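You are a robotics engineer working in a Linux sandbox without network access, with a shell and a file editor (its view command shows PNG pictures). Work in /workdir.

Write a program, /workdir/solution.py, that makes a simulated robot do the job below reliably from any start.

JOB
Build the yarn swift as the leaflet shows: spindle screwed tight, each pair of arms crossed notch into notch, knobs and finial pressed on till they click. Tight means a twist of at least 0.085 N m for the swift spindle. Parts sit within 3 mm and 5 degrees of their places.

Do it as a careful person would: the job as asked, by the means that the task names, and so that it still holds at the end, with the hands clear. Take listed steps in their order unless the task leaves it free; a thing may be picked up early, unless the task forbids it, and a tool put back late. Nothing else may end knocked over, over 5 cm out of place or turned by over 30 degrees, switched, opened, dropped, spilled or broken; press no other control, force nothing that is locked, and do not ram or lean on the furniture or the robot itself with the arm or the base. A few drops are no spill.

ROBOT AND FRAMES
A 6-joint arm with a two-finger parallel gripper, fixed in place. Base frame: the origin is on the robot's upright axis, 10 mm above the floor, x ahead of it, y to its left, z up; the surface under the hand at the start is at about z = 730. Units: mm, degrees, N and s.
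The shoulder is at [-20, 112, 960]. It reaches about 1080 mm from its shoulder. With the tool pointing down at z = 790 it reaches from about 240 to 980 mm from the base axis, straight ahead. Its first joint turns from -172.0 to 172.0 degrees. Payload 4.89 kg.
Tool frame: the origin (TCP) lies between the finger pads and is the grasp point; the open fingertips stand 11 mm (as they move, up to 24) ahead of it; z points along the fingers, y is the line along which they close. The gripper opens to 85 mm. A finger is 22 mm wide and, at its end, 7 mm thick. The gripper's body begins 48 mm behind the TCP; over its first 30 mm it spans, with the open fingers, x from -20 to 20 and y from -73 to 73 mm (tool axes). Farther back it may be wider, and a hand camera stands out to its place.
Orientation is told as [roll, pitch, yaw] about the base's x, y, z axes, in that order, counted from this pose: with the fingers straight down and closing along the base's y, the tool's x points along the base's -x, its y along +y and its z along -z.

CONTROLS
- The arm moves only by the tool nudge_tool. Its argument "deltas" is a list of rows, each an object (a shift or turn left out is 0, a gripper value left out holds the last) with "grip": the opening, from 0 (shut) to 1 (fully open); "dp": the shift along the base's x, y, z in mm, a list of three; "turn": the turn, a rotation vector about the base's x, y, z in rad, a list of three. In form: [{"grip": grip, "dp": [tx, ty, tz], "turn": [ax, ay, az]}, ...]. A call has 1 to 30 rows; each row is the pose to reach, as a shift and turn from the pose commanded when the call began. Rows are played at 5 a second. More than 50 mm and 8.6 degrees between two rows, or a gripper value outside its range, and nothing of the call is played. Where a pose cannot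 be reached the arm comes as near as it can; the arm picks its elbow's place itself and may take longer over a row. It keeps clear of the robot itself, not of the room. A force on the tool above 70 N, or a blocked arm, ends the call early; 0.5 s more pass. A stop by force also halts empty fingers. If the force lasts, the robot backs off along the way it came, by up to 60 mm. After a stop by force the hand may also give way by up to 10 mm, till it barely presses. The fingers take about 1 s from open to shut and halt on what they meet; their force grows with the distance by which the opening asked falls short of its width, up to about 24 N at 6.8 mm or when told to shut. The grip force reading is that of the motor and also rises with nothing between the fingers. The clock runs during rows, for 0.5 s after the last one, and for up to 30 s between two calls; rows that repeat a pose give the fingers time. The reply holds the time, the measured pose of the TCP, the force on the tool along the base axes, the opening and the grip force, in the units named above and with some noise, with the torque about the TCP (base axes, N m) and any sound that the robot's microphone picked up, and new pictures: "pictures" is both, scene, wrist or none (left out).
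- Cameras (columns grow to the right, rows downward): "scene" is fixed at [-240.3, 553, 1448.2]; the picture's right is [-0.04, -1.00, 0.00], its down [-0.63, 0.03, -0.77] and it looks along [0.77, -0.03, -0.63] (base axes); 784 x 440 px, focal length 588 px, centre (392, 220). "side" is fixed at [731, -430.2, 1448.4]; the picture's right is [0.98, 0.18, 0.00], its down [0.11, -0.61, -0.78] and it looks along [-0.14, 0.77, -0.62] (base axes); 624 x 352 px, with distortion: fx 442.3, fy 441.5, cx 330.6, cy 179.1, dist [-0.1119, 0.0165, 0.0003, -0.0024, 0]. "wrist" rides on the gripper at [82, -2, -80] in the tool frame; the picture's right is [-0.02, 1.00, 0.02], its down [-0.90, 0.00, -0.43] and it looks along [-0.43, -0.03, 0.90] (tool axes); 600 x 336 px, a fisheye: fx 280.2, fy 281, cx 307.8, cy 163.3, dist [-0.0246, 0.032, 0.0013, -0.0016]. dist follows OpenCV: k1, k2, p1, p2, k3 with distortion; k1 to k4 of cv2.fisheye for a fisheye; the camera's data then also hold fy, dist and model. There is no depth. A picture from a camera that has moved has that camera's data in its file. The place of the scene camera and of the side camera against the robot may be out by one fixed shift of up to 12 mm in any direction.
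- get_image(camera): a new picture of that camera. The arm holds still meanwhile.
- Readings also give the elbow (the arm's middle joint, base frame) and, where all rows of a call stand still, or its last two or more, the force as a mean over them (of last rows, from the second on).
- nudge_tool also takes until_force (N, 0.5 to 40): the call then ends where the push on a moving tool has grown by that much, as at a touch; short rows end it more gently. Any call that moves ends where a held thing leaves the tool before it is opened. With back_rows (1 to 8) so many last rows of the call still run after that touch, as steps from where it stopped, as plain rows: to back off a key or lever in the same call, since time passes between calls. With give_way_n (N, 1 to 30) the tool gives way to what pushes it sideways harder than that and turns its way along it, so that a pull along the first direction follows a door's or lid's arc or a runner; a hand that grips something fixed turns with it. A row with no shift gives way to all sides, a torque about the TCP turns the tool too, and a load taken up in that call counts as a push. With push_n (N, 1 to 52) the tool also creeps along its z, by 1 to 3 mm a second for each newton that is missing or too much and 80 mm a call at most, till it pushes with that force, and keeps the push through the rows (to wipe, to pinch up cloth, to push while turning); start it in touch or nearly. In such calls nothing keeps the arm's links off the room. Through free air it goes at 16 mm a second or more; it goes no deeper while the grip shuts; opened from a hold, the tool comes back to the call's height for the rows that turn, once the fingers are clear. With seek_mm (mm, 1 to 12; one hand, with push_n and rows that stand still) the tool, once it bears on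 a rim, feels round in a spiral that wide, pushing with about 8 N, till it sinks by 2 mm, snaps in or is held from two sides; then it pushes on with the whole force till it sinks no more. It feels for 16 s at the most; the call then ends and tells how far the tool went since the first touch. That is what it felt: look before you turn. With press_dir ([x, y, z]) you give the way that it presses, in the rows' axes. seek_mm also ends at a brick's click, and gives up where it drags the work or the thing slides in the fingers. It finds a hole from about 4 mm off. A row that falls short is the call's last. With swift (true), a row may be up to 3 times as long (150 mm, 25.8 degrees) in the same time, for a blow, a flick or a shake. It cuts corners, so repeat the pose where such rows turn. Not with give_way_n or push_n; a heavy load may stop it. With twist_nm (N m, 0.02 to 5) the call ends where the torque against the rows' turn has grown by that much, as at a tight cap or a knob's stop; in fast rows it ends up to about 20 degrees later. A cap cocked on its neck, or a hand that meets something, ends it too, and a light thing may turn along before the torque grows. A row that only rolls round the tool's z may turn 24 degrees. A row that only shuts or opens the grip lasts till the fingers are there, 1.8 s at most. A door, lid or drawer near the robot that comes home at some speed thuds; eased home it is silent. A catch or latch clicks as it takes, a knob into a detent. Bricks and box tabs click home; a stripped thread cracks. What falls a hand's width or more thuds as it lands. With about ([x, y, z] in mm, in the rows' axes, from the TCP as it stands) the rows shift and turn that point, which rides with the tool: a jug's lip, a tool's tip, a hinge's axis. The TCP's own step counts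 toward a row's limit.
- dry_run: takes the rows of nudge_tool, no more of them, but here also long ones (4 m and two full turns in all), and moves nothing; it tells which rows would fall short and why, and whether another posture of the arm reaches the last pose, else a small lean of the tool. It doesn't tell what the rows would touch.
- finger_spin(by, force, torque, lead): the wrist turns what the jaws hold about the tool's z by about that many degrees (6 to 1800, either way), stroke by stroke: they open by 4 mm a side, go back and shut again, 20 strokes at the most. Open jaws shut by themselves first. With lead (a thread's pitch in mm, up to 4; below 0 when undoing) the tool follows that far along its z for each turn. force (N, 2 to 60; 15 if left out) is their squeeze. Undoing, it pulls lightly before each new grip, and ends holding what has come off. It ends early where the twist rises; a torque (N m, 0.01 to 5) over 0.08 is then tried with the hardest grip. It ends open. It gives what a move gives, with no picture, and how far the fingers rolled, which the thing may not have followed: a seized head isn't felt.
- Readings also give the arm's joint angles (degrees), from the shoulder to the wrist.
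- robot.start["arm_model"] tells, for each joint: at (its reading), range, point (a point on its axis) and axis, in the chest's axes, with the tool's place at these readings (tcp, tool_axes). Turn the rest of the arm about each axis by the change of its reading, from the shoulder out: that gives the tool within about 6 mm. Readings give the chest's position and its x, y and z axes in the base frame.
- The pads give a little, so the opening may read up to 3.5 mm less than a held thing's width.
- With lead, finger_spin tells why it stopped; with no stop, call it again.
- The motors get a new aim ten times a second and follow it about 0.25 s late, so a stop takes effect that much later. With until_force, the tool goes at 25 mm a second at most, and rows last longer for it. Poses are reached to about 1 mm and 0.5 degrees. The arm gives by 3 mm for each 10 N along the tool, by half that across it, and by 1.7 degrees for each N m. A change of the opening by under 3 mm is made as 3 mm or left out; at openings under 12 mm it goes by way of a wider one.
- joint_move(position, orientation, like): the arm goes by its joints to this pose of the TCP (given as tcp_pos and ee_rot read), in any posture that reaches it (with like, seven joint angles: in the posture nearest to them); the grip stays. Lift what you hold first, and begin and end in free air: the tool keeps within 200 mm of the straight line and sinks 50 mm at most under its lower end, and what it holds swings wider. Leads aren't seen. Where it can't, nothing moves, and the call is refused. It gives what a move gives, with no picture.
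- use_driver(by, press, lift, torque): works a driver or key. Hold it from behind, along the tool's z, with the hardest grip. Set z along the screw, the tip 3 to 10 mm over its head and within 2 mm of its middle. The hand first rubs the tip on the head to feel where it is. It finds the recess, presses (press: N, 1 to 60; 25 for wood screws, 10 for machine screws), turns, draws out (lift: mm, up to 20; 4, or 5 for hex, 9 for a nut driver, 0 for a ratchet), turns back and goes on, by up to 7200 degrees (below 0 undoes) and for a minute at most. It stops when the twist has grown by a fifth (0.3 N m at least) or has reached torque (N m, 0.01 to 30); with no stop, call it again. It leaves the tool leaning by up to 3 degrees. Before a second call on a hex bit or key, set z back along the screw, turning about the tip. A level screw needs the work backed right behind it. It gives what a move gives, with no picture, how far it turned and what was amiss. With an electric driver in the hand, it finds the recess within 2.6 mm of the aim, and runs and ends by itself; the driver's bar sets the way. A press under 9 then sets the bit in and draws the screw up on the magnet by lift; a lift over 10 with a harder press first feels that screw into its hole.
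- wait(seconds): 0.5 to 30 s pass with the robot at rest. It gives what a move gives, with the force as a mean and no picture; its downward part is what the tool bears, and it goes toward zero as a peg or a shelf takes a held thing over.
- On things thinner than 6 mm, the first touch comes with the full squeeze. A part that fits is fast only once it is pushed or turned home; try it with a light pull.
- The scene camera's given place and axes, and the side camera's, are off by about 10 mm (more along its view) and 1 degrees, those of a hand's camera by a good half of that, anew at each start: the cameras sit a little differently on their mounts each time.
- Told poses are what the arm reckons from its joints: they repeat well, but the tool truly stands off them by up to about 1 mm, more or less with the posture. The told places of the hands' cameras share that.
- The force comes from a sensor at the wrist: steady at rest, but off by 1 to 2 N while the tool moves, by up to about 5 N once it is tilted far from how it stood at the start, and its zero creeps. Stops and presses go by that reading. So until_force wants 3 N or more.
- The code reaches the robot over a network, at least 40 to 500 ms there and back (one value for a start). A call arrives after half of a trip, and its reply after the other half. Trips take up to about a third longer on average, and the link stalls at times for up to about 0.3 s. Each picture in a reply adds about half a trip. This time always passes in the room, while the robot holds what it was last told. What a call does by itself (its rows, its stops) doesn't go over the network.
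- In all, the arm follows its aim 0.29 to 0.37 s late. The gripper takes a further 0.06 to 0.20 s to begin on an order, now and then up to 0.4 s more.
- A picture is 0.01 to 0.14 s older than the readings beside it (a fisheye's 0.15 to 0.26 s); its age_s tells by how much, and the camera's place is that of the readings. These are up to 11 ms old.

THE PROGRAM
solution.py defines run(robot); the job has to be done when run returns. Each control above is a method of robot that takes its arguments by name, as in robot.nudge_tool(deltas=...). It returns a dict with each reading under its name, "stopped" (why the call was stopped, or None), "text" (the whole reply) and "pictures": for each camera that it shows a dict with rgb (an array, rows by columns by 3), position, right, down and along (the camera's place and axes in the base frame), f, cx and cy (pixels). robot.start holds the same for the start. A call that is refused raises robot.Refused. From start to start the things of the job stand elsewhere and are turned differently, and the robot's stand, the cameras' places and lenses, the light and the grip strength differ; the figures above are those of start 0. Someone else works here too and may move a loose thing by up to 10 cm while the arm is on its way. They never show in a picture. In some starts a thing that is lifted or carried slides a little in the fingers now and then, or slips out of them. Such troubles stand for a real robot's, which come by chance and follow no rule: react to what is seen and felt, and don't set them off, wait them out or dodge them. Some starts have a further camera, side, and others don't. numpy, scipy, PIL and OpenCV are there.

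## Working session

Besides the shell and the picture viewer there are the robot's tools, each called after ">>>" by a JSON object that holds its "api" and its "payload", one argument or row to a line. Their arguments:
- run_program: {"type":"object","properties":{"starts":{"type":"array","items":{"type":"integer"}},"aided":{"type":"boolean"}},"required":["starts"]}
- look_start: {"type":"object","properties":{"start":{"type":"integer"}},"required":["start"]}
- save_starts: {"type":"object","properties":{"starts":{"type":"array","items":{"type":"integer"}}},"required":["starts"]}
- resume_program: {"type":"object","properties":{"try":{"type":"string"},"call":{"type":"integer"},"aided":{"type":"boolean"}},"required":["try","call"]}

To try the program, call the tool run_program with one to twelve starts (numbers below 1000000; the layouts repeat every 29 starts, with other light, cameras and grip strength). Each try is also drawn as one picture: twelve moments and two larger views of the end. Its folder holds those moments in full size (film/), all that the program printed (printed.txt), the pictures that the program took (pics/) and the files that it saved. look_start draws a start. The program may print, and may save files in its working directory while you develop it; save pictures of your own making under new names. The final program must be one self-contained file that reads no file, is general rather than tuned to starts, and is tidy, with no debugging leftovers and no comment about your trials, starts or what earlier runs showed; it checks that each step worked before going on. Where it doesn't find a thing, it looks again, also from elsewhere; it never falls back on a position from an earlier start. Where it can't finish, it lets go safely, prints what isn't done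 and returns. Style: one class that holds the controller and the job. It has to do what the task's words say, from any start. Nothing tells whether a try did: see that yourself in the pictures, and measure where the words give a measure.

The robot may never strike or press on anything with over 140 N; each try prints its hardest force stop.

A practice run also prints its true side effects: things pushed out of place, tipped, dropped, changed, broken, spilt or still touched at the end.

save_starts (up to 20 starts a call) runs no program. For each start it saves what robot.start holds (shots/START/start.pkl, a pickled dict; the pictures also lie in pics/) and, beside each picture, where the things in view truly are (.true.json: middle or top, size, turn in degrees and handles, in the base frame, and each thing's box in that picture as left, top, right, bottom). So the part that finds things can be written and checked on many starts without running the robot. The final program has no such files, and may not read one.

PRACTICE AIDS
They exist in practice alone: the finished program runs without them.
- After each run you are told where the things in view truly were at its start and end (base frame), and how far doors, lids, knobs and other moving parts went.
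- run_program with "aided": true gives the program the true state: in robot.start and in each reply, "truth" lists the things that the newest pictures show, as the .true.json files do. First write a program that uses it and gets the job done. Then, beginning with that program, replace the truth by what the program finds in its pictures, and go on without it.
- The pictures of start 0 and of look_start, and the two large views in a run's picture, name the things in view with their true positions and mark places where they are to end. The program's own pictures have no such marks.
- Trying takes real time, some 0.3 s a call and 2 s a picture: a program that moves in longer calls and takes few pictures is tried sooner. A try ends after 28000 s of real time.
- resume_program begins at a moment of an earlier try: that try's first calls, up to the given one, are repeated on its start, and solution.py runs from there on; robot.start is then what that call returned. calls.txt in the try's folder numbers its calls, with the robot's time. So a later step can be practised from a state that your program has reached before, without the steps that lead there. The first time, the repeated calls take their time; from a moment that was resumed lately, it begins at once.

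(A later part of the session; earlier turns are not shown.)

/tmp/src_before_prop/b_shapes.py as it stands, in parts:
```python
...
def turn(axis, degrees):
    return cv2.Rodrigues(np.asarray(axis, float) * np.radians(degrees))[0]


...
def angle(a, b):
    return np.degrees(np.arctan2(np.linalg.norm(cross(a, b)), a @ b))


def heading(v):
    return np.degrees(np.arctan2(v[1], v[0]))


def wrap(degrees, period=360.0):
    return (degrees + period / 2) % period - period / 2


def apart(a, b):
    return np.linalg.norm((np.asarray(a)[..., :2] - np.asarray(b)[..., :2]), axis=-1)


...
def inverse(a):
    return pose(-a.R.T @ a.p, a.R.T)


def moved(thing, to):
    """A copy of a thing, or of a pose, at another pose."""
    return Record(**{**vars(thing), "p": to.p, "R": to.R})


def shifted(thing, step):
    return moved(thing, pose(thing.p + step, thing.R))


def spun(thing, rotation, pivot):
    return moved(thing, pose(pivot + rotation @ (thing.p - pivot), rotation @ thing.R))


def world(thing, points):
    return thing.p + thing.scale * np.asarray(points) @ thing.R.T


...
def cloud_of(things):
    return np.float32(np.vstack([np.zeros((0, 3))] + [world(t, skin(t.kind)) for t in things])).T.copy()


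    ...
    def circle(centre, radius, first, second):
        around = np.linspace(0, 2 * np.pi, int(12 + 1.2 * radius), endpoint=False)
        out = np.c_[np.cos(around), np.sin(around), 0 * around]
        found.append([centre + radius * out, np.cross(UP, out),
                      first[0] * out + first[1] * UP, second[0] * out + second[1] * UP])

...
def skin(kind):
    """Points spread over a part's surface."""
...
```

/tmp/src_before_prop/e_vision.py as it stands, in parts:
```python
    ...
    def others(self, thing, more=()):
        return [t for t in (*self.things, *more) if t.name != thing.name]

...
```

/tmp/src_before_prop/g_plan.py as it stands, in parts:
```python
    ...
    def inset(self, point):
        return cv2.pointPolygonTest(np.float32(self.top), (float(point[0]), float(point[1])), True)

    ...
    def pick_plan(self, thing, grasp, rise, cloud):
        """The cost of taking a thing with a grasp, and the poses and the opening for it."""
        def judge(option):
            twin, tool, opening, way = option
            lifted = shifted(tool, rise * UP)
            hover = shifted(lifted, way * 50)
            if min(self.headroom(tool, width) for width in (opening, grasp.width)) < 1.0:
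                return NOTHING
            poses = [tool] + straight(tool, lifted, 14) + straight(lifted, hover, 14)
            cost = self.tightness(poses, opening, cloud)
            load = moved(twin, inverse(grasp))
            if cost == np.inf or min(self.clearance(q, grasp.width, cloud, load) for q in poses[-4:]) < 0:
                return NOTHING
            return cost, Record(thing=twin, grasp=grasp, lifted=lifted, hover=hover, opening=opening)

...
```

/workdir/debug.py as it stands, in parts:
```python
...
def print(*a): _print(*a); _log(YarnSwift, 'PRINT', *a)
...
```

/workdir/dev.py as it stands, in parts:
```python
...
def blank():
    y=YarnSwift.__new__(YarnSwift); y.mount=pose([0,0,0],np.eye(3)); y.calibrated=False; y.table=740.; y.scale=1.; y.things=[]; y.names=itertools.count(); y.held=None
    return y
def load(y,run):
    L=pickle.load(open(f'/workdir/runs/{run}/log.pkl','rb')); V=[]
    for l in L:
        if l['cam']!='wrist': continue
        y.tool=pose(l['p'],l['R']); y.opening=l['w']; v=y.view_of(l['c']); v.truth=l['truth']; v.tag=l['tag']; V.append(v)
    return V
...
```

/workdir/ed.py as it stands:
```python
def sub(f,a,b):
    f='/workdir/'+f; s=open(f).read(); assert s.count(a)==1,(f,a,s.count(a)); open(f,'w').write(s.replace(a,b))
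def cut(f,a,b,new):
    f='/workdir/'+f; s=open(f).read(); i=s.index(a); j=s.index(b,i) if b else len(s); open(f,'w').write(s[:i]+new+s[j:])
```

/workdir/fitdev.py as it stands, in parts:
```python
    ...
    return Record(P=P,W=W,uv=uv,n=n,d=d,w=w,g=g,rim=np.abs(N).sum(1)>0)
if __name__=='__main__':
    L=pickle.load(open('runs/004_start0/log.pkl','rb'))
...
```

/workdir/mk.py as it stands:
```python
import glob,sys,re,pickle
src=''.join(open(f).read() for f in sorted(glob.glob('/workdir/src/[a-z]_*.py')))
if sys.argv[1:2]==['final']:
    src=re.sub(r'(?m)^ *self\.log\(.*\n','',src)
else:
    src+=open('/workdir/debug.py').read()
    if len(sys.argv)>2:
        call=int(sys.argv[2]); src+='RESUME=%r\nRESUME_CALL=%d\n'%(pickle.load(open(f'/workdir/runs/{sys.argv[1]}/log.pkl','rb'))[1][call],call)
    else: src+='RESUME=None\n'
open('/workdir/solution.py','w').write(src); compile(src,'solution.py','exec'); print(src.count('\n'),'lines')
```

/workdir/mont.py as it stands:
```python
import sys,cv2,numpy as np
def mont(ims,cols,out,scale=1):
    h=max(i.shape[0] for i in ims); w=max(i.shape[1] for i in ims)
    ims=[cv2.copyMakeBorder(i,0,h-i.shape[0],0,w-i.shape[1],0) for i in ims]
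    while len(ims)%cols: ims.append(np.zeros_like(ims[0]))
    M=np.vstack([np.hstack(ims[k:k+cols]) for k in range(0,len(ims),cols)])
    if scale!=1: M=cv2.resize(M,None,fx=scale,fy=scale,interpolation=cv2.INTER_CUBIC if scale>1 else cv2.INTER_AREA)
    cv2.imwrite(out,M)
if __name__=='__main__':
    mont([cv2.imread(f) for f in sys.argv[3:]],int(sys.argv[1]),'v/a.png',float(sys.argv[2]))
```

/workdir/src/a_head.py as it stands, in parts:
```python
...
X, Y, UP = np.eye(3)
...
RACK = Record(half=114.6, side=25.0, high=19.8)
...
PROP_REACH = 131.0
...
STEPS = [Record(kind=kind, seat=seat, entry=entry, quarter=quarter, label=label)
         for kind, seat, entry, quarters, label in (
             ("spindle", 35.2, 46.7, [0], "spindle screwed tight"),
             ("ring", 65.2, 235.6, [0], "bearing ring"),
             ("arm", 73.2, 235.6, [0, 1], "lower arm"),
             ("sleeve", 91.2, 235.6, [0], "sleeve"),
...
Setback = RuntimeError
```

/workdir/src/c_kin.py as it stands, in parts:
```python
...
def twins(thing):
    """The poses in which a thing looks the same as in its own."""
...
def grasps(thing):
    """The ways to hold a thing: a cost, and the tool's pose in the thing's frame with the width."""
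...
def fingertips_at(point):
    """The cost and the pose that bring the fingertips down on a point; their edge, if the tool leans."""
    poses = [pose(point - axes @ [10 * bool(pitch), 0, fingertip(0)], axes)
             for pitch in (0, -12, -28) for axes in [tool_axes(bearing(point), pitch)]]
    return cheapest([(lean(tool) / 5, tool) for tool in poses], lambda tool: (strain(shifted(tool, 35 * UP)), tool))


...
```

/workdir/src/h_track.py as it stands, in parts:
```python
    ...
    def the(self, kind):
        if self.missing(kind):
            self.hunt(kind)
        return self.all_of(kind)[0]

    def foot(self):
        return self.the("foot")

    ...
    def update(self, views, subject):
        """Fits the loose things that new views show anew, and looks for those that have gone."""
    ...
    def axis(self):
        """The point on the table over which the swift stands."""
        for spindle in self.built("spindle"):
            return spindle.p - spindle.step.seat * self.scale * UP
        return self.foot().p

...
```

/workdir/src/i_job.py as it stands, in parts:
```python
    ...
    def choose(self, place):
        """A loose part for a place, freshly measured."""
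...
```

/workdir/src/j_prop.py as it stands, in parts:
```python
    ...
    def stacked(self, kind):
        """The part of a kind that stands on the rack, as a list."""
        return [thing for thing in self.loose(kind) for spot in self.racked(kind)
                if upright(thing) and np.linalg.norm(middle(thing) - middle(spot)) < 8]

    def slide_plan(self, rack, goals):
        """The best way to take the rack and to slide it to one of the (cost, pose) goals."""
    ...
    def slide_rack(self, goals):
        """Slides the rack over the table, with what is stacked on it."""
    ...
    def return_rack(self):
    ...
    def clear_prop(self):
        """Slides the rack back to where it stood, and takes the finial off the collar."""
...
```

```bash
cd /workdir && cat src/j_prop.py src/k_run.py debug.py dev.py ed.py
```

```text
    # Pressing the knobs on. The cage rocks on its spindle under a push, so that the upper arm pries
    # knobs off; each end is therefore turned over a prop of rack, collar and finial first.

    def stacked(self, kind):
        """The part of a kind that stands on the rack, as a list."""
        return [thing for thing in self.loose(kind) for spot in self.racked(kind)
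                if upright(thing) and np.linalg.norm(middle(thing) - middle(spot)) < 8]

    def slide_plan(self, rack, goals):
        """The best way to take the rack and to slide it to one of the (cost, pose) goals."""
        riders = {thing.name for thing in self.stacked("collar") + self.stacked("finial")}
        cloud = cloud_of([thing for thing in self.others(rack) if thing.name not in riders])

        def judge_goal(grasp, goal):
            path = straight(rack, goal, 12)
            gaps = [gap_to(moved(rack, at), cloud) for at in [rack] + path]
            if min(gaps) < min(6, gaps[0] - 1, max(gaps[-1] - 1, 0)):
                return NOTHING
            poses = [compose(at, grasp) for at in path + straight(goal, shifted(goal, 60 * UP), 20)]
            return max(map(strain, poses)) + 3 * self.tightness(poses, 70, cloud), goal

        def judge(grasp):
            cost, plan = self.pick_plan(rack, grasp, 10, cloud_of(self.others(rack)))
            if plan:
                on_rack = compose(inverse(rack), compose(plan.thing, grasp))
                further, plan.place = cheapest(goals, partial(judge_goal, on_rack))
                cost += further
            return cost, plan

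        return cheapest(grasps(rack), judge)[1]

    def drag(self, poses, follow):
        """Takes what the fingers hold through poses and lets go; follow is told where that began."""
        start = self.tool
        try:
            blocked = self.play([shifted(to, 1.5 * UP) for to in [self.aim] + poses] + poses[-1:] * 2, touch=10)
        finally:
            follow(start)
        self.grip(self.opening + RELEASE + 2)
        self.rise(35)
        if blocked:
            raise Setback("something stood in the way")

    def slide_rack(self, goals):
        """Slides the rack over the table, with what is stacked on it."""
        def follow(start):
            rotation = turn(UP, heading(self.tool.R[:, 1]) - heading(start.R[:, 1]))
            for thing in load:
                self.note(shifted(spun(thing, rotation, start.p), (self.tool.p - start.p) * [1, 1, 0]))

        rack = self.the("rack")
        load, plan = [rack] + self.stacked("collar") + self.stacked("finial"), self.slide_plan(rack, goals)
        if plan is None:
            raise Setback("the rack has no free way")
        self.close_on(plan)
        grasp = compose(inverse(rack), self.aim)
        self.drag([compose(at, grasp) for at in straight(rack, plan.place, 5)], follow)

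    def turn_cage(self, degrees):
        """Turns the cage by the knob that stays nearest to the robot."""
        def follow(start):
            self.spin_swift(wrap(heading(self.tool.p - axis) - heading(start.p - axis)))

        def carried(point, by):
            return axis + turn(UP, by) @ (point - axis)

        axis, goal = self.axis(), self.cross_yaw + degrees
        handle = min(self.built("knob"), key=lambda knob: apart(carried(knob.p, degrees / 2), LINKS.base))
        tool = self.hover_over(handle, 5, 36.0)
        if self.glide(tool, 3, touch=6):
            raise Setback("the fingers met something over the knob")
        self.grip(0)
        turns = np.linspace(0, goal - self.cross_yaw, 3 + int(abs(degrees) / 3.5))
        self.drag([pose(carried(tool.p, by), tool.R) for by in turns], follow)

    def stack_prop(self):
        """Stands the collar on an end of the rack, and the finial on the collar."""
        self.return_rack()
        self.choose(self.the("rack"))
        if not self.stacked("collar"):
            spots = sorted(self.racked("collar"), key=lambda spot: apart(spot.p, self.axis()))
            self.transfer(spots[self.setbacks // 3 % 2])
        collar = self.choose(self.the("collar"))
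        if not self.stacked("collar"):
            raise Setback("the collar does not lie on the rack")
        spot = self.racked("finial")[0]
        self.transfer(shifted(spot, (collar.p - spot.p) * [1, 1, 0]))

    def transfer(self, place):
        self.fetch(place, 30)
        self.set_down([place])

    def set_prop(self):
        """Brings the prop under the path of the lower arms' ends, and returns its heading from the axis."""
        for _ in range(4):
            tip = self.choose(self.the("finial")).p if self.stacked("finial") else None
            if not self.stacked("finial"):
                self.stack_prop()
                continue
            rack, axis, goals = self.the("rack"), self.axis(), []
            self.log("prop", apart(tip, axis) / self.scale, (tip[2] - self.table) / self.scale)
            if abs(apart(tip, axis) - PROP_REACH * self.scale) < 4:
                return heading(tip - axis)
            for toward in range(0, 360, 12):
                target = axis + turn(UP, toward) @ X * PROP_REACH * self.scale
                reach = fingertips_at(target + 240 * self.scale * UP)[0]
                for slant in range(-72, 73, 12):
                    degrees = wrap(toward + slant - heading(rack.p - tip))
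                    goal = shifted(spun(rack, turn(UP, degrees), tip), (target - tip) * [1, 1, 0])
                    if self.inset(goal.p) > RACK.half:
                        goals.append((reach + apart(goal.p, rack.p) / 200 + abs(degrees) / 120, goal))
            self.rack_home = self.rack_home or rack
            self.slide_rack(goals)
        raise Setback("the prop does not stand under the arms")

    def press_knobs(self):
        def lag(knob):
            return wrap(toward - heading(knob.p - self.axis()))

        if self.held:
            self.put_aside()
        if self.setbacks:
            self.review(self.built("spindle")[0], 260)
        toward = self.set_prop()
        for _ in range(14):
            slack = [knob for knob in self.built("knob") if knob.name not in self.fast]
            if not slack:
                return
            knob = min(slack, key=lambda thing: abs(lag(thing)))
            if abs(lag(knob)) > 3:
                self.turn_cage(np.clip(lag(knob), -100, 100))
            else:
                self.press(knob)
        raise Setback("the cage does not turn to the prop")

    def return_rack(self):
        for _ in range(3):
            if not self.rack_home:
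                return
            rack = self.choose(self.rack_home)
            home = max(twins(self.rack_home), key=lambda twin: twin.R[:, 0] @ rack.R[:, 0])
            if apart(rack.p, home.p) < 8 and angle(rack.R[:, 0], home.R[:, 0]) < 5:
                self.rack_home = None
            else:
                self.slide_rack([(0, home)])
        raise Setback("the rack is not back at its place")

    def clear_prop(self):
        """Slides the rack back to where it stood, and takes the finial off the collar."""
        if self.held:
            self.put_aside()
        self.return_rack()
        if self.stacked("finial"):
            finial = self.choose(self.the("finial"))
            self.stage(finial, self.staging_plan(finial)[1])

    # The job as a whole.

    def recover(self):
        """Lifts the hand clear after a setback; after a second one it also frees the fingers."""
        if self.held and self.opening < self.held.width / 2:
            self.held = None
        if not self.held:
            self.grip(self.opening + 8)
        self.glide(shifted(self.aim, 30 * UP), 5, touch=15)
        if self.held and self.setbacks > 1:
            self.put_aside()

    def withdraw(self):
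        self.travel(pose(polar(self.facing, 450, self.table + 420), tool_axes(self.facing)))

    def persist(self, action):
        """Does something, again after each setback. True if it was done."""
        for self.setbacks in range(6):
            try:
                if self.setbacks:
                    self.recover()
                action()
                return True
            except (Setback, self.robot.Refused) as setback:
                print(f"Setback: {setback}.")
        return False

    def run(self):
        left = [(step.label, partial(self.build, step)) for step in STEPS]
        left[-2:-2] = [("knobs pressed on", self.press_knobs), ("prop cleared away", self.clear_prop)]
        if self.persist(self.explore):
            self.cross_yaw = self.choose_cross_yaw()
            while left and self.persist(left[0][1]):
                left.pop(0)
        if left:
            self.persist(self.clear_prop)
        self.persist(self.withdraw)
        undone = [part.step.label for part in self.built("spindle") if part.name not in self.fast]
        undone += [label for label, _ in left]
        print("Not done: " + ", ".join(undone) if undone else "The swift is built.")


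def run(robot):
    YarnSwift(robot).run()


# ---- development only ----
import pickle, time, traceback, sys
np.set_printoptions(suppress=True, precision=2, linewidth=200)
def _log(self, *a):
    _print('[%d]' % self.calls, *[np.round(v, 2) if isinstance(v, (float, np.ndarray, np.floating)) else v for v in a], file=_OUT, flush=True)
_OUT = open('log.txt', 'w'); _print = print
def print(*a): _print(*a); _log(YarnSwift, 'PRINT', *a)
YarnSwift.log = _log; YarnSwift.calls = 0; YarnSwift.now = 0
class _Spy:
    def __init__(s, r):
        s.r = r; s.start = dict(r.start); s.Refused = r.Refused; s.truth = r.start.get('truth')
        if RESUME: s.start['pictures'] = dict(scene=dict(position=[0, 0, 1400], along=[.7, 0, -.7]))
    def __getattr__(s, n):
        def f(**k):
            if YarnSwift.calls > LIMIT: raise KeyError('call limit')
            o = getattr(s.r, n)(**k); YarnSwift.calls += 1; YarnSwift.now = o.get('time', YarnSwift.now)
            if o.get('heard') or (o['stopped'] and 'as was asked' not in o['stopped']): _log(YarnSwift, '!!', n, o.get('heard'), o['stopped'] or '')
            if o.get('truth'): s.truth = o['truth']
            return o
        return f
def _wrap(name, before=None, after=None):
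    f = getattr(YarnSwift, name)
    def g(self, *a, **k):
        if before: before(self, *a)
        r = f(self, *a, **k)
        if after: after(self, r, *a)
        return r
    setattr(YarnSwift, name, g)
_LOG = []; _STATES = {}; LIMIT = 1100
def _state(self): return pickle.dumps({k: v for k, v in vars(self).items() if k not in ('robot', 'view', 'names') and not callable(v)})
def _snapped(self, v):
    c = dict(v.lens); c.pop('rgb')
    _LOG.append(dict(c=c, call=self.calls, truth=self.robot.truth, state=_state(self)))
def _begin(self, step):
    _STATES[self.calls] = _state(self); self.log('=== STEP', STEPS.index(step), step.label, 'cpu', round(time.process_time()))
def _desc(t): return '%s(%d,%d,%.1f)%.2f' % (t.kind[:3], *middle(t), getattr(t, 'score', 0))
def _mark(name):
    def f(self):
        _STATES[self.calls] = _state(self); self.log('=== STEP', name, 'cpu', round(time.process_time()))
    _wrap(name, before=f)
_mark('press_knobs'); _mark('clear_prop')
_wrap('snap', after=_snapped); _wrap('build', before=_begin)
_wrap('explore', after=lambda s, r: s.log('scale %.4f' % s.scale, s.table, s.mount.p, np.degrees(twist_of(s.mount.R)), 'missing', [k for k in RESTS if s.missing(k)], 'foot', s.foot().p, round(apart(s.foot().p, LINKS.base))))
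_wrap('close_on', before=lambda s, p: s.log('pick', _desc(p.thing), 'lean', round(lean(p.hover)), 'grasp', p.grasp.p, 'gap', (p.opening - p.grasp.width) / 2))
_wrap('hunt', before=lambda s, k: s.log('HUNT', k))
_wrap('look_closer', before=lambda s, d: any(map(s.missing, RESTS)) and s.log('closer', [k for k in RESTS if s.missing(k)], [_desc(t) for t in d if s.missing(t.kind)][:4]))
def _upd0(s, *a): s._names = {t.name: t for t in s.things}
def _upd1(s, r, *a):
    now = {t.name: t for t in s.things}; old = vars(s).pop('_names', now)
    gone = [_desc(t) for n, t in old.items() if n not in now]; new = [_desc(t) for n, t in now.items() if n not in old or np.linalg.norm(middle(t) - middle(old[n])) > 2.5]
    if gone or new: s.log('UPDATE gone', gone, 'new', new)
_wrap('update', _upd0, _upd1)
def _slid(s, r):
    t = s.in_hand(); c = [q for q in s.robot.truth or [] if t.kind in q['name'].split()[-1] and np.linalg.norm(q['centre'] - middle(t)) < 60]
    if c: s.log('  TRUE', r, c[0]['centre'] - middle(t), c[0]['tilt'], round(angle(t.R[:, 2], UP)))
    elif r: s.log('  SLID')
_wrap('has_slid', after=_slid)
def _gauged(s, r, *a):
    c = [q for q in s.robot.truth or [] if 'spindle' in q['name']]
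    if c and s.built(): s.log('  axis err', s.axis()[:2] - c[0]['centre'][:2], s.axis()[2] - s.table)
_wrap('gauge', after=_gauged)
def run(robot):
    y = YarnSwift(_Spy(robot))
    try:
        if RESUME:
            vars(y).update(pickle.loads(RESUME)); y.names = itertools.count(10 ** 6); YarnSwift.calls = RESUME_CALL
            for t in y.things: t.step = t.step and STEPS[STEPS.index(t.step)]
            if not isinstance(y.fast, set): y.fast = {t.name for t in y.built('spindle')}
            y.sounds = []
            y.snap(); y.explore = lambda: None; y.choose_cross_yaw = lambda: y.cross_yaw
            done = [t.step for t in y.things]; b = y.build; y.build = lambda s: s in done or b(s)
            if len(y.fast) >= 5: y.press_knobs = lambda: None
        y.run()
    except Exception:
        print(traceback.format_exc()[-900:])
    pickle.dump((_LOG, _STATES), open('log.pkl', 'wb'))
import glob,pickle,time,sys
from mont import mont
def source():
    parts=[open(f).read() for f in sorted(glob.glob('/workdir/src/[a-z]_*.py'))]
    if not glob.glob('/workdir/src/d_*'): parts.insert(3,'\nclass YarnSwift:\n')
    return ''.join(parts)
open('/tmp/sol.py','w').write(source())
exec(compile(source(),'/tmp/sol.py','exec'))
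def blank():
    y=YarnSwift.__new__(YarnSwift); y.mount=pose([0,0,0],np.eye(3)); y.calibrated=False; y.table=740.; y.scale=1.; y.things=[]; y.names=itertools.count(); y.held=None
    return y
def load(y,run):
    L=pickle.load(open(f'/workdir/runs/{run}/log.pkl','rb')); V=[]
    for l in L:
        if l['cam']!='wrist': continue
        y.tool=pose(l['p'],l['R']); y.opening=l['w']; v=y.view_of(l['c']); v.truth=l['truth']; v.tag=l['tag']; V.append(v)
    return V
def draw(y,v,things,k=2):
    im=cv2.resize(v.lens['rgb'][:,:,::-1].copy(),None,fx=k,fy=k,interpolation=cv2.INTER_CUBIC)
    for t in things:
        o=y.outline(t,v,y.others(t))
        for u in project(v,world(t,o.points))*k+(k-1)/2: cv2.circle(im,(int(round(u[0])),int(round(u[1]))),1 if k>1 else 0,(0,255,0),-1)
    cs,_=cv2.findContours(np.uint8(v.free),cv2.RETR_LIST,cv2.CHAIN_APPROX_NONE); cv2.drawContours(im,[np.int32(c*k) for c in cs],-1,(255,0,0),1)
    return im
def sub(f,a,b):
    f='/workdir/'+f; s=open(f).read(); assert s.count(a)==1,(f,a,s.count(a)); open(f,'w').write(s.replace(a,b))
def cut(f,a,b,new):
    f='/workdir/'+f; s=open(f).read(); i=s.index(a); j=s.index(b,i) if b else len(s); open(f,'w').write(s[:i]+new+s[j:])
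```

```bash
cd /workdir && cat > t6.py <<'EOF'
from dev import *
np.set_printoptions(suppress=True, precision=2, linewidth=200)
def state(run,call):
    L,S=pickle.load(open(f'/workdir/runs/{run}/log.pkl','rb'))
    y=blank(); vars(y).update(pickle.loads(S[call])); y.names=itertools.count(10**6)
    for t in y.things: t.step = t.step and STEPS[STEPS.index(t.step)]
    y.log=print
    return y
def topview(y,fn,extra=()):
    im=np.full((1000,1000,3),255,np.uint8)
    c=y.foot().p
    def px(p): return np.int32(np.c_[500-(p[:,1]-c[1]),500-(p[:,0]-c[0])])
    cv2.polylines(im,[px(np.c_[y.top,0*y.top[:,0]])],True,(0,0,0))
    for t in list(y.things)+list(extra):
        for u in px(world(t,skin(t.kind))): cv2.circle(im,tuple(map(int,u)),1,(0,0,255) if any(t is e for e in extra) else (200,100,0),-1)
    cv2.imwrite(fn,im)
if __name__=='__main__':
    y=state('021_start5',512)
    for t in y.things: print(t.kind,t.p,bool(t.step))
    rack=y.the('rack'); axis=y.axis(); tip=y.the('finial').p
    print(y.stacked('finial')!=[], y.inset(rack.p))
    goals=[]
    for toward in range(0, 360, 12):
        target = axis + turn(UP, toward) @ X * PROP_REACH * y.scale
        reach = fingertips_at(target + 240 * y.scale * UP)[0]
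        for slant in range(-72, 73, 12):
            degrees = wrap(toward + slant - heading(rack.p - tip))
            goal = shifted(spun(rack, turn(UP, degrees), tip), (target - tip) * [1, 1, 0])
            if y.inset(goal.p) > RACK.half:
                goals.append((reach + apart(goal.p, rack.p) / 200 + abs(degrees) / 120, goal))
    print(len(goals), sorted(g[0] for g in goals)[:5])
    for c,g in sorted(grasps(rack),key=lambda p:p[0])[:30]:
        print(round(c,2),g.p,y.pick_plan(rack,g,10,cloud_of(y.others(rack)))[0])
    topview(y,'/tmp/top.png')
EOF
python3 t6.py
```

```text
leaflet [ 968.3  -277.    885.94] False
foot [ 515.   -206.12  748.74] False
spindle [ 514.88 -205.74  785.91] True
ring [ 514.88 -205.74  816.28] True
sleeve [ 514.88 -205.74  842.61] True
arm [ 515.55 -206.34  823.8 ] True
arm [ 514.62 -205.72  842.  ] True
arm [ 515.01 -206.03  943.57] True
arm [ 514.75 -205.47  961.73] True
stave [ 628.13 -256.93  827.21] True
stave [ 402.49 -155.17  827.1 ] True
stave [565.91 -93.26 827.02] True
stave [ 463.87 -318.54  827.02] True
knob [565.79 -93.05 963.29] True
knob [ 402.84 -154.81  963.63] True
knob [ 628.39 -256.66  963.74] True
knob [ 464.01 -317.63  963.29] True
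rack [ 713.09 -129.77  750.08] False
collar [ 623.28 -115.43  769.25] False
finial [ 622.18 -115.74  781.13] False
True 442.5610873670975
330 [np.float64(0.11132993896392185), np.float64(0.13954251610769342), np.float64(0.15382720332071473), np.float64(0.23219933563189032), np.float64(0.24394693092334335)]
0.42 [34.    0.   22.97] inf
0.42 [34.    0.   33.52] inf
0.42 [-34.     0.    22.97] inf
0.42 [-34.     0.    33.52] inf
0.62 [50.    0.   22.97] inf
0.62 [50.    0.   33.52] inf
0.62 [-50.     0.    22.97] inf
0.62 [-50.     0.    33.52] inf
0.72 [36.62  0.   24.8 ] inf
0.72 [31.38  0.   24.8 ] inf
0.72 [36.62  0.   35.35] inf
0.72 [31.38  0.   35.35] inf
0.72 [-31.38   0.    24.8 ] inf
0.72 [-36.62   0.    24.8 ] inf
0.72 [-31.38   0.    35.35] inf
0.72 [-36.62   0.    35.35] inf
0.85 [68.    0.   22.97] inf
0.85 [68.    0.   33.52] inf
0.85 [-68.     0.    22.97] inf
0.85 [-68.     0.    33.52] inf
0.93 [52.62  0.   24.8 ] inf
0.92 [47.38  0.   24.8 ] inf
0.93 [52.62  0.   35.35] inf
0.92 [47.38  0.   35.35] inf
0.93 [-47.38   0.    24.8 ] inf
0.92 [-52.62   0.    24.8 ] inf
0.93 [-47.38   0.    35.35] inf
0.92 [-52.62   0.    35.35] inf
1.02 [29.42  0.   25.63] inf
1.02 [38.58  0.   25.63] inf
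```

```bash
cd /workdir && python3 - <<'EOF'
from ed import *
sub('src/g_plan.py','load = moved(twin, inverse(grasp))','load = None if thing.kind == "rack" else moved(twin, inverse(grasp))')
cut('src/j_prop.py','    def return_rack(self):','    def clear_prop(self):','''    def return_rack(self):
        for _ in range(4):
            rack = self.rack_home and self.choose(self.rack_home)
            if not rack:
                return
            home = max(twins(self.rack_home), key=lambda twin: twin.R[:, 0] @ rack.R[:, 0])
            if apart(rack.p, home.p) < 8 and angle(rack.R[:, 0], home.R[:, 0]) < 5:
                self.rack_home = None
                return
            self.slide_rack([(0, home)])
        raise Setback("the rack is not back at its place")

''')
EOF
cat >> t6.py <<'EOF'
    t0=time.time(); p=y.slide_plan(rack,goals); print(time.time()-t0, p and (p.grasp.p,p.place.p,p.opening))
    topview(y,'/tmp/top.png',[p.place])
EOF
python3 t6.py | tail -32
```

```text
330 [np.float64(0.11132993896392185), np.float64(0.13954251610769342), np.float64(0.15382720332071473), np.float64(0.23219933563189032), np.float64(0.24394693092334335)]
0.42 [34.    0.   22.97] inf
0.42 [34.    0.   33.52] inf
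0.42 [-34.     0.    22.97] inf
0.42 [-34.     0.    33.52] inf
0.62 [50.    0.   22.97] inf
0.62 [50.    0.   33.52] inf
0.62 [-50.     0.    22.97] inf
0.62 [-50.     0.    33.52] inf
0.72 [36.62  0.   24.8 ] inf
0.72 [31.38  0.   24.8 ] 2.253992956062111
0.72 [36.62  0.   35.35] inf
0.72 [31.38  0.   35.35] 1.3420965489240428
0.72 [-31.38   0.    24.8 ] 0.9873354067581191
0.72 [-36.62   0.    24.8 ] inf
0.72 [-31.38   0.    35.35] 0.07546471808210133
0.72 [-36.62   0.    35.35] inf
0.85 [68.    0.   22.97] inf
0.85 [68.    0.   33.52] inf
0.85 [-68.     0.    22.97] inf
0.85 [-68.     0.    33.52] inf
0.93 [52.62  0.   24.8 ] inf
0.92 [47.38  0.   24.8 ] 1.995089372154998
0.93 [52.62  0.   35.35] 0.4779597698051472
0.92 [47.38  0.   35.35] 1.3307849905015892
0.93 [-47.38   0.    24.8 ] 1.2494059598887646
0.92 [-52.62   0.    24.8 ] inf
0.93 [-47.38   0.    35.35] inf
0.92 [-52.62   0.    35.35] inf
1.02 [29.42  0.   25.63] inf
1.02 [38.58  0.   25.63] 0.21869036406186054
1.6493449211120605 (array([-31.38,   0.  ,  35.35]), array([ 714.17, -127.78,  750.08]), np.float64(68.62674412686286))
```

```bash
cd /workdir && python3 mk.py 021_start5 512
```

```text
1957 lines
```

>>> {"api": "resume_program", "payload": {
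  "try": "021_start5",
  "call": 512,
  "aided": true
}}

```text
start 5: the simulator could not run this start; take another
```

```bash
cd /workdir; ls runs | tail -5; ls runs/022*; head -5 runs/021_start5/calls.txt; wc -l runs/021_start5/calls.txt; sed -n 508,516p runs/021_start5/calls.txt; cat runs/021_start5/log.txt | head -70; free -m
```

```text
020_start16
020_start2
020_start3
020_start5
021_start5
1 3.9 s nudge_tool
2 4.1 s get_image
3 7.9 s nudge_tool
4 8.1 s get_image
5 12.1 s nudge_tool
579 runs/021_start5/calls.txt
508 1611.8 s nudge_tool
509 1613.4 s nudge_tool
510 1613.6 s get_image
511 1616.0 s nudge_tool
512 1618.5 s nudge_tool
513 1623.1 s nudge_tool
514 1623.3 s get_image
515 1629.6 s nudge_tool
516 1629.8 s get_image
[332] === STEP 11 knob cpu 1
[336]   axis err [-0.02  0.32] 1.55
[342] pick kno(691,-244,759.4)0.85 lean 24 grasp [ 5.85  0.   28.72] gap 9.0
[349] inhand knob 0.63 15 0.75 15 [0.14 0.05 0.55] 0.07
[349]   TRUE False [-0.13 -0.19 -1.08] 0 0
[351] lower 0 [-0.29 -0.39 -0.29] [1.3 0.  1.3]
[357]   axis err [-0.03  0.3 ] 1.56
[357] confirm 0.87 86 [-0.24 -0.32  1.3 ] 0.24
[357] === STEP 12 knob cpu 2
[361]   axis err [-0.17  0.39] 1.52
[366] pick kno(586,-402,759.4)0.90 lean 12 grasp [ 3.27  0.   28.09] gap 9.0
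[373] inhand knob 0.52 14 0.58 14 [ 0.16  0.01 -1.09] -3.82
[375] lower 0 [ 0.02  0.06 -0.63] [0.7 1.1 2. ]
[381]   axis err [-0.26  0.4 ] 1.51
[381] confirm 0.87 86 [0.09 0.51 0.82] 0.14
[381] === STEP 13 knob cpu 4
[385]   axis err [-0.22  0.41] 1.53
[389] pick kno(764,68,759.4)0.81 lean 0 grasp [ 0.    0.   26.33] gap 9.0
[396] inhand knob 0.71 17 0.7 18 [-0.15  0.05  0.32] 3.78
[396]   TRUE False [-0.38  0.43 -0.72] 0 0
[398] lower 0 [-0.07 -0.06 -0.83] [0.5 1.1 1.4]
[404]   axis err [-0.11  0.46] 1.51
[404] confirm 0.85 86 [-0.11  0.08  0.69] 0.35
[404] === STEP 14 knob cpu 5
[408]   axis err [-0.18  0.25] 1.49
[413] pick kno(844,-37,759.5)0.80 lean 0 grasp [ 0.    0.   26.33] gap 9.0
[420] inhand knob 0.59 19 0.76 19 [0.35 0.02 0.13] 0.15
[420]   TRUE True [-0.83  0.7  -1.16] 0 0
[422] inhand knob 0.77 19 0.79 18 [-0.04  0.03  0.22] 0.11
[422]   TRUE False [-0.83  0.7  -1.16] 0 0
[424] lower 0 [-0.26 -0.11 -0.45] [ 0.2 -0.5  0.8]
[430]   axis err [-0.14  0.16] 1.47
[430] confirm 0.83 86 [-0.07  0.74  1.12] 0.13
[430] === STEP press_knobs cpu 6
[438] pick col(499,-73,754.9)0.87 lean 24 grasp [-5.38  0.   27.06] gap 9.0
[446] inhand collar 0.88 52 0.89 52 [-0.03  0.05  0.13] -0.01
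[446]   TRUE False [-0.26  0.06 -0.76] 0 0
[448] lower 0 [0.28 0.29 0.59] [1.  0.5 2.4]
[459] pick fin(558,12,763.0)0.74 lean 44 grasp [-12.5    0.    26.21] gap 9.0
[464] !! nudge_tool None stopped in row 7: the held thing left the tool; the commanded pose is now the measured one
[465] PRINT Setback: stopped in row 7: the held thing left the tool; the commanded pose is now the measured one.
[467] === STEP press_knobs cpu 10
[472] UPDATE gone [] new ['fin(390,63,762.9)0.69']
[472]   axis err [-0.12  0.26] 1.51
[488] UPDATE gone ['fin(390,63,762.9)0.69'] new ['fin(560,8,763.1)0.77']
[493] pick fin(560,8,763.1)0.76 lean 44 grasp [-12.5    0.    26.21] gap 9.0
[501] inhand finial 0.79 35 0.82 35 [0.06 0.04 0.12] 0.38
[503] lower 0 [ 0.19 -0.11  0.86] [1.2 1.9 4.9]
[510] prop 138.32 31.97
[510] PRINT Setback: the rack has no free way.
[512] === STEP press_knobs cpu 17
[516]   axis err [-0.18  0.37] 1.46
[521] prop 138.61 32.13
[521] PRINT Setback: the rack has no free way.
[523] === STEP press_knobs cpu 19
[527]   axis err [-0.2   0.34] 1.49
[533] prop 138.91 32.35
[533] PRINT Setback: the rack has no free way.
[535] === STEP press_knobs cpu 22
[539]   axis err [-0.22  0.34] 1.5
[545] prop 139.01 32.5
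[545] PRINT Setback: the rack has no free way.
[547] === STEP press_knobs cpu 24
[551]   axis err [-0.25  0.35] 1.49
[557] prop 139.06 32.69
[557] PRINT Setback: the rack has no free way.
[557] === STEP clear_prop cpu 26
[566] pick fin(623,-115,801.3)0.70 lean 12 grasp [-3.13  0.   27.23] gap 9.0
[574] inhand finial 0.79 32 0.85 33 [-0.47  0.11  0.67] -3.28
[576] lower 0 [ 0.12 -0.49  0.55] [1.  1.4 3.1]
               total        used        free      shared  buff/cache   available
Mem:            3984         337        3588          13         287        3647
Swap:              0           0           0ls: cannot access 'runs/022*': No such file or directory
```

>>> {"api": "resume_program", "payload": {
  "try": "021_start5",
  "call": 512,
  "aided": true
}}

```text
start 5: the program ran to its end; ended at 2218 s after 268 calls; force stops 0; side effects: none; picture: runs/023_start5/film.png
truly, at the start (base frame, mm): stone foot middle [515.0, -206.0, 772.0], turned 87.0 degrees; bearing ring middle [630.0, -6.0, 752.0], turned -12.0 degrees; cross arm middle [609.0, -453.0, 757.0], turned -2.0 degrees; cross arm middle [721.0, -524.0, 757.0], turned 4.0 degrees; cross arm middle [704.0, -585.0, 757.0], turned 3.0 degrees; cross arm middle [560.0, -641.0, 757.0], turned -18.0 degrees; cane sleeve middle [834.0, 1.0, 799.0], turned 13.0 degrees; cane stave middle [623.0, -116.0, 826.0], turned 59.0 degrees; cane stave middle [683.0, -125.0, 826.0], turned 88.0 degrees; cane stave middle [743.0, -135.0, 826.0], turned -152.0 degrees; cane stave middle [803.0, -144.0, 826.0], turned 138.0 degrees; top collar middle [499.0, -73.0, 754.0], turned 46.0 degrees; swift spindle middle [886.0, 189.0, 761.0], turned 144.0 degrees; stave knob middle [844.0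, -37.0, 759.0], turned -13.0 degrees; stave knob middle [765.0, 69.0, 759.0], turned -11.0 degrees; stave knob middle [692.0, -244.0, 759.0], turned 106.0 degrees
truly, at the end (base frame, mm): stone foot middle [515.0, -206.0, 772.0], turned 87.0 degrees; bearing ring middle [515.0, -206.0, 818.0], turned -56.0 degrees; cross arm middle [515.0, -205.0, 831.0], turned -143.0 degrees; cross arm middle [515.0, -206.0, 831.0], turned 128.0 degrees; cross arm middle [515.0, -206.0, 951.0], turned -142.0 degrees; cross arm middle [515.0, -206.0, 951.0], turned 128.0 degrees; cane sleeve middle [515.0, -206.0, 891.0], turned -133.0 degrees; cane stave middle [417.0, -281.0, 898.0], turned -155.0 degrees; cane stave middle [613.0, -130.0, 898.0], turned -57.0 degrees; cane stave middle [591.0, -304.0, 898.0], turned -9.0 degrees; cane stave middle [439.0, -107.0, 898.0], turned -5.0 degrees; top collar middle [515.0, -206.0, 966.0], turned 30.0 degrees; swift spindle middle [515.0, -206.0, 886.0], turned 19.0 degrees; stave knob middle [439.0, -107.0, 972.0], turned -176.0 degrees; stave knob middle [591.0, -304.0, 972.0], turned 110.0 degrees; stave knob middle [417.0, -281.0, 972.0], turned -94.0 degrees
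Setback: the collar did not go on.
Setback: the collar did not go on.
The swift is built.
```

```bash
cd /workdir; cat runs/023_start5/log.txt
```

```text
[513] === STEP press_knobs cpu 1
[518] prop 138.86 32.18
[518] pick rac(713,-129,760.1)0.74 lean 12 grasp [-31.38   0.    35.35] gap 9.0
[531] prop 131.45 32.42
[534]   axis err [-0.09  0.35] 1.5
[542]   axis err [0.1  0.44] 1.47
[545] press 3.35 4.3 []
[546] press 3.55 6.7 []
[547] press 3.65 9.1 []
[548] press 4.05 13.6 []
[549] press 4.15 15.8 []
[550] !! nudge_tool snap 
[550] press 4.85 18.0 ['snap']
[553]   axis err [0.1  0.44] 1.47
[561]   axis err [0.18 0.5 ] 1.46
[564] press 3.89 3.8 []
[565] press 4.09 6.9 []
[566] press 4.29 8.6 []
[567] press 4.59 12.8 []
[568] press 4.79 15.1 []
[569] !! nudge_tool snap 
[569] press 5.59 16.3 ['snap']
[572]   axis err [0.18 0.5 ] 1.46
[581]   axis err [0.27 0.61] 1.43
[584] press 4.01 3.0 []
[585] press 4.21 5.8 []
[586] press 4.41 8.3 []
[587] !! nudge_tool snap 
[587] press 5.21 10.5 ['snap']
[590]   axis err [0.27 0.61] 1.43
[599]   axis err [0.3  0.53] 1.44
[602] press 3.6 3.5 []
[603] press 3.7 6.4 []
[604] press 3.9 8.9 []
[605] press 4.1 12.6 []
[606] press 4.2 14.9 []
[607] !! nudge_tool snap 
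[607] press 5.4 17.4 ['snap']
[608] === STEP clear_prop cpu 5
[612] pick rac(713,-127,759.9)0.87 lean 12 grasp [36.62  0.   24.8 ] gap 9.0
[627] pick fin(623,-115,800.9)0.68 lean 24 grasp [-5.58  0.   27.91] gap 9.0
[634] inhand finial 0.74 35 0.77 35 [-0.04  0.08  0.22] -0.14
[636] lower 0 [ 0.07 -0.32  0.72] [0.7 1.2 2.9]
[638] === STEP 15 collar cpu 7
[642] pick col(623,-115,775.5)0.82 lean 24 grasp [-5.38  0.   27.06] gap 9.0
[649] inhand collar 0.12 49 0.37 75 [ -3.43   0.01 -14.62] 19.41
[649]   TRUE False [-1.53  1.78 -3.  ] 48 0
[651] lower 0 [ 0.97 -0.51 35.72] [ 0.5  2.3 -0.3]
[653] lower 1 [-0.12  0.64 36.38] [ 1.   1.9 -0.2]
[655] lower 2 [ 1.41 -1.79 32.59] [1.1 1.6 0.5]
[657] lower 3 [ 1.87  0.51 33.  ] [ 1.   0.9 -0.4]
[659] lower 4 [-0.92 -0.52 33.59] [1.6 1.7 0.1]
[661] lower 5 [ 2.66 -1.62 31.09] [ 2.6  0.2 -0.2]
[663] lower 6 [-0.14  2.38 33.59] [1.2 1.5 0.4]
[665] lower 7 [-0.4  -3.05 31.2 ] [1.4 1.4 0.4]
[667] lower 8 [ 3.01  0.76 31.13] [1.3 1.6 0.2]
[669] lower 9 [-2.09  0.71 33.89] [1.5 1.1 0.7]
[669] PRINT Setback: the collar did not go on.
[670] === STEP 15 collar cpu 9
[674]   axis err [0.06 0.45] 1.47
[676] inhand collar 0.09 48 0.22 56 [ 0.08 -0.   -4.92] 0.12
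[676]   TRUE False [-0.96  1.9  -1.58] 35 0
[678] lower 0 [ 0.02 -0.49 32.09] [2.1 1.  0.9]
[680] lower 1 [-0.15  0.31 32.55] [1.7 1.4 0.6]
[682] lower 2 [ 1.05 -1.49 31.25] [1.8 1.1 0.2]
[684] lower 3 [ 1.85  1.31 32.28] [1.6 1.1 0.4]
[686] lower 4 [-1.56 -1.03 32.77] [1.5 1.4 0.8]
[688] lower 5 [ 2.56 -1.55 30.66] [1.1 1.2 0.4]
[690] lower 6 [-0.31  1.89 33.66] [1.7 0.7 0. ]
[692] lower 7 [-0.68 -2.18 31.56] [ 1.7  1.  -0.1]
[694] lower 8 [ 3.12  0.72 31.46] [1.4 1.4 0.6]
[696] lower 9 [-2.08  0.52 33.66] [ 2.3  0.5 -0.2]
[696] PRINT Setback: the collar did not go on.
[699] inhand collar 0.08 48 0.19 55 [ 0.08  0.   -4.81] 0.16
[699]   TRUE False [-0.26  1.79 -0.99] 35 0
[701] lower 0 [ 0.52 -0.15  9.06] [1.8 1.4 0.7]
[703] lower 1 [-1.08  0.55  8.76] [1.3 0.8 0.6]
[705] lower 2 [ 0.02 -1.65  8.86] [1.7 1.4 0.7]
[707] lower 3 [0.82 1.55 8.86] [1.4 1.1 0.4]
[709] lower 4 [-1.78  0.25  9.06] [1.1 1.6 0.3]
[711] lower 5 [ 2.32 -0.95  8.86] [1.5 0.8 0.5]
[713] lower 6 [-0.48  2.55  8.96] [ 1.3  1.  -0.4]
[715] lower 7 [-1.28 -1.95  9.06] [1.7 2.3 0.4]
[717] lower 8 [2.82 1.25 8.96] [1.2 1.2 0.5]
[719] lower 9 [-2.88  1.45  8.96] [1.2 1.3 0.8]
[721] === STEP 15 collar cpu 10
[725]   axis err [-0.06  0.38] 1.53
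[730] UPDATE gone ['col(393,-471,763.8)0.81'] new ['col(391,-467,755.1)0.86']
[734] pick col(391,-466,755.4)0.86 lean 0 grasp [ 0.    0.   24.57] gap 9.0
[741] inhand collar 0.77 56 0.83 56 [0.11 0.08 0.39] -0.02
[741]   TRUE False [ 0.24 -0.53 -1.36] 0 0
[743] lower 0 [-0.28 -0.02 -0.32] [0.4 1.6 2.8]
[749]   axis err [-0.12  0.34] 1.55
[749] confirm 0.82 135 [ 0.1   0.03 -0.18] 0.33
[749] === STEP 16 finial pressed on cpu 12
[753] pick fin(744,16,768.3)0.74 lean 12 grasp [ 3.13  0.   27.23] gap 9.0
[760] inhand finial 0.22 40 0.78 40 [ 0.07  0.04 -2.2 ] -1.07
[760]   SLID
[762] inhand finial 0.76 39 0.84 40 [-0.04  0.06  0.13] -0.83
[764] lower 0 [ 0.27 -0.14  1.54] [-0.1  0.2  5.1]
[770]   axis err [-0.12  0.34] 1.55
[770] confirm 0.86 142 [-0.04 -0.13  1.41] 0.31
[772]   axis err [-0.12  0.34] 1.55
[775] press 0.27 5.3 []
[776] press 0.27 8.0 []
[777] press 0.47 12.1 []
[778] !! nudge_tool snap 
[778] press 1.17 13.2 ['snap']
[780] PRINT The swift is built.
```

View /workdir/runs/023_start5/film.png

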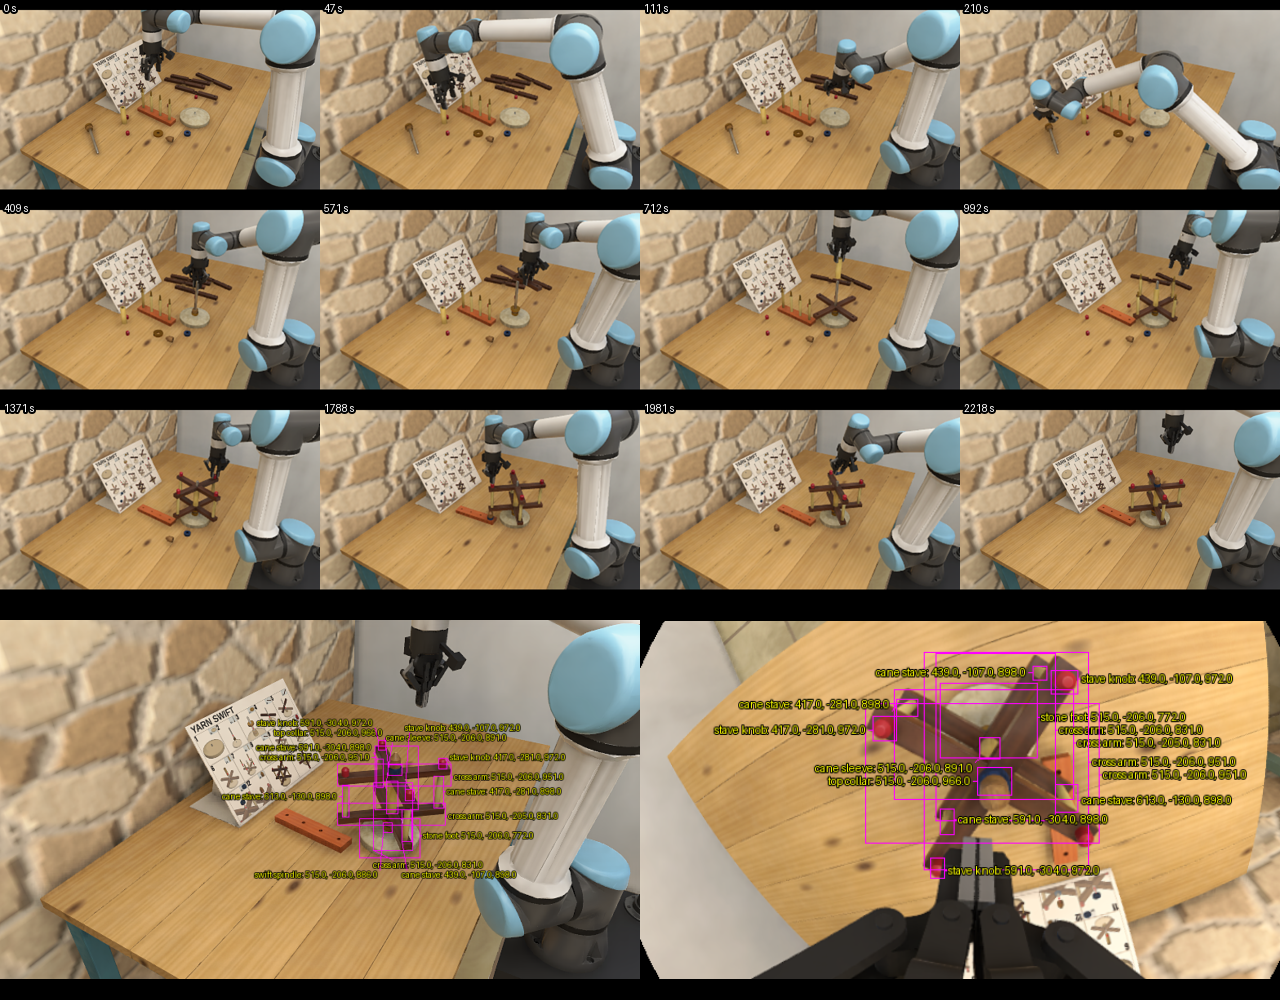

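```bash
cd /workdir; for s in 2 3 5 11 14 16; do echo "#### $s"; grep -n -B1 -A0 -E "left the tool|thud" runs/020_start$s/log.txt | cut -c1-120; grep -E "UPDATE|HUNT|TRUE True|SLID" runs/020_start$s/log.txt | cut -c1-200 | head -14; done
```

```text
#### 2
#### 3
[67]   TRUE True [ 0.27 -0.51  9.42] 0 1
[69]   TRUE True [-0.21  0.59  9.46] 1 0
[192]   TRUE True [ 0.28  0.65 -0.4 ] 0 1
[217]   TRUE True [-0.55  0.47 -0.38] 0 1
[242]   TRUE True [ 0.23  0.19 -0.37] 0 1
#### 5
17-[96] pick rin(630,-6,753.2)0.90 lean 34 grasp [-6.17  0.   25.26] gap 9.0
18:[101] !! nudge_tool None stopped in row 4: the held thing left the tool; the commanded pose is now the measured one
19:[102] PRINT Setback: stopped in row 4: the held thing left the tool; the commanded pose is now the measured one.
--
440-[919] pick fin(558,11,763.1)0.71 lean 52 grasp [-11.09   0.    27.26] gap 9.0
441:[925] !! nudge_tool thud stopped in row 16: the held thing left the tool; the commanded pose is now the measured one
442:[926] PRINT Setback: stopped in row 16: the held thing left the tool; the commanded pose is now the measured one.
[108] UPDATE gone [] new ['rin(630,-11,752.8)0.91']
[179] UPDATE gone [] new ['sta(680,-127,827.4)0.69']
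[195] UPDATE gone [] new ['rac(713,-127,758.9)0.66', 'sta(683,-125,827.4)0.68']
[199] UPDATE gone [] new ['rac(712,-130,758.9)0.73']
[301]   TRUE True [-0.21 -0.3  -0.58] 2 1
[617]   TRUE True [-0.16  0.66 -1.61] 0 0
[932] UPDATE gone [] new ['fin(634,26,768.0)0.84']
#### 11
45-[273] pick sle(355,725,791.5)0.78 lean 0 grasp [  0.     0.   101.99] gap 9.0
46:[278] !! nudge_tool None stopped in row 6: the held thing left the tool; the commanded pose is now the measured one
47:[279] PRINT Setback: stopped in row 6: the held thing left the tool; the commanded pose is now the measured one.
[173]   TRUE True [-0.24  0.19 -0.54] 0 0
[214]   TRUE True [-0.19 -0.44 -1.33] 0 0
[285] HUNT sleeve
[429]   TRUE True [-0.27 -0.74 -1.39] 0 1
[555]   TRUE True [-0.53 -0.85 -0.11] 0 4
[622]   SLID
[885]   TRUE True [ 0.28 -0.51 -1.27] 0 0
[907]   SLID
[926]   SLID
#### 14
26-[115] pick rin(489,-212,750.7)0.82 lean 34 grasp [-6.42  0.   25.53] gap 9.0
27:[121] !! nudge_tool None stopped in row 4: the held thing left the tool; the commanded pose is now the measured one
28:[122] PRINT Setback: stopped in row 4: the held thing left the tool; the commanded pose is now the measured one.
--
32-[132] pick rin(483,-214,750.8)0.83 lean 34 grasp [-6.42  0.   25.53] gap 9.0
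33:[137] !! nudge_tool None stopped in row 3: the held thing left the tool; the commanded pose is now the measured one
34:[138] PRINT Setback: stopped in row 3: the held thing left the tool; the commanded pose is now the measured one.
--
61-[210] pick sle(582,138,794.7)0.58 lean 0 grasp [  0.     0.   100.43] gap 9.0
62:[215] !! nudge_tool None stopped in row 6: the held thing left the tool; the commanded pose is now the measured one
63:[216] PRINT Setback: stopped in row 6: the held thing left the tool; the commanded pose is now the measured one.
[81]   TRUE True [ 0.33 -0.47 -0.54] 0 1
[83]   TRUE True [0.22 0.02 2.83] 1 0
[85]   TRUE True [ 0.29 -0.21  2.63] 1 0
[128] UPDATE gone [] new ['rin(483,-214,750.6)0.78']
[144] UPDATE gone [] new ['rin(481,-221,750.6)0.79']
[189] UPDATE gone [] new ['foo(667,-184,769.2)0.62']
[206] UPDATE gone [] new ['foo(667,-187,769.1)0.60']
[222] UPDATE gone [] new ['sle(701,-70,759.5)0.58']
[235] UPDATE gone ['sle(701,-70,759.5)0.58'] new ['sle(582,138,794.4)0.76']
[358]   TRUE True [ 0.23 -0.42  0.82] 3 4
[380]   TRUE True [-0.25 -0.7  -0.25] 178 177
[607]   SLID
[852] UPDATE gone [] new ['fin(601,200,760.2)0.64']
#### 16
86-[277] pick sta(598,483,827.1)0.76 lean 0 grasp [  0.     0.   113.21] gap 9.0
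87:[283] !! nudge_tool None stopped in row 5: the held thing left the tool; the commanded pose is now the measured one
88:[284] PRINT Setback: stopped in row 5: the held thing left the tool; the commanded pose is now the measured one.
[59] UPDATE gone [] new ['spi(554,835,763.2)0.75']
[67]   TRUE True [-1.77 -1.38  1.48] 0 1
[95] UPDATE gone [] new ['spi(267,614,850.2)0.79']
[212]   TRUE True [-1.06  0.07 -0.71] 0 0
[290] HUNT stave
[332] UPDATE gone ['kno(465,420,760.4)0.92'] new ['kno(447,426,760.3)0.80']
```

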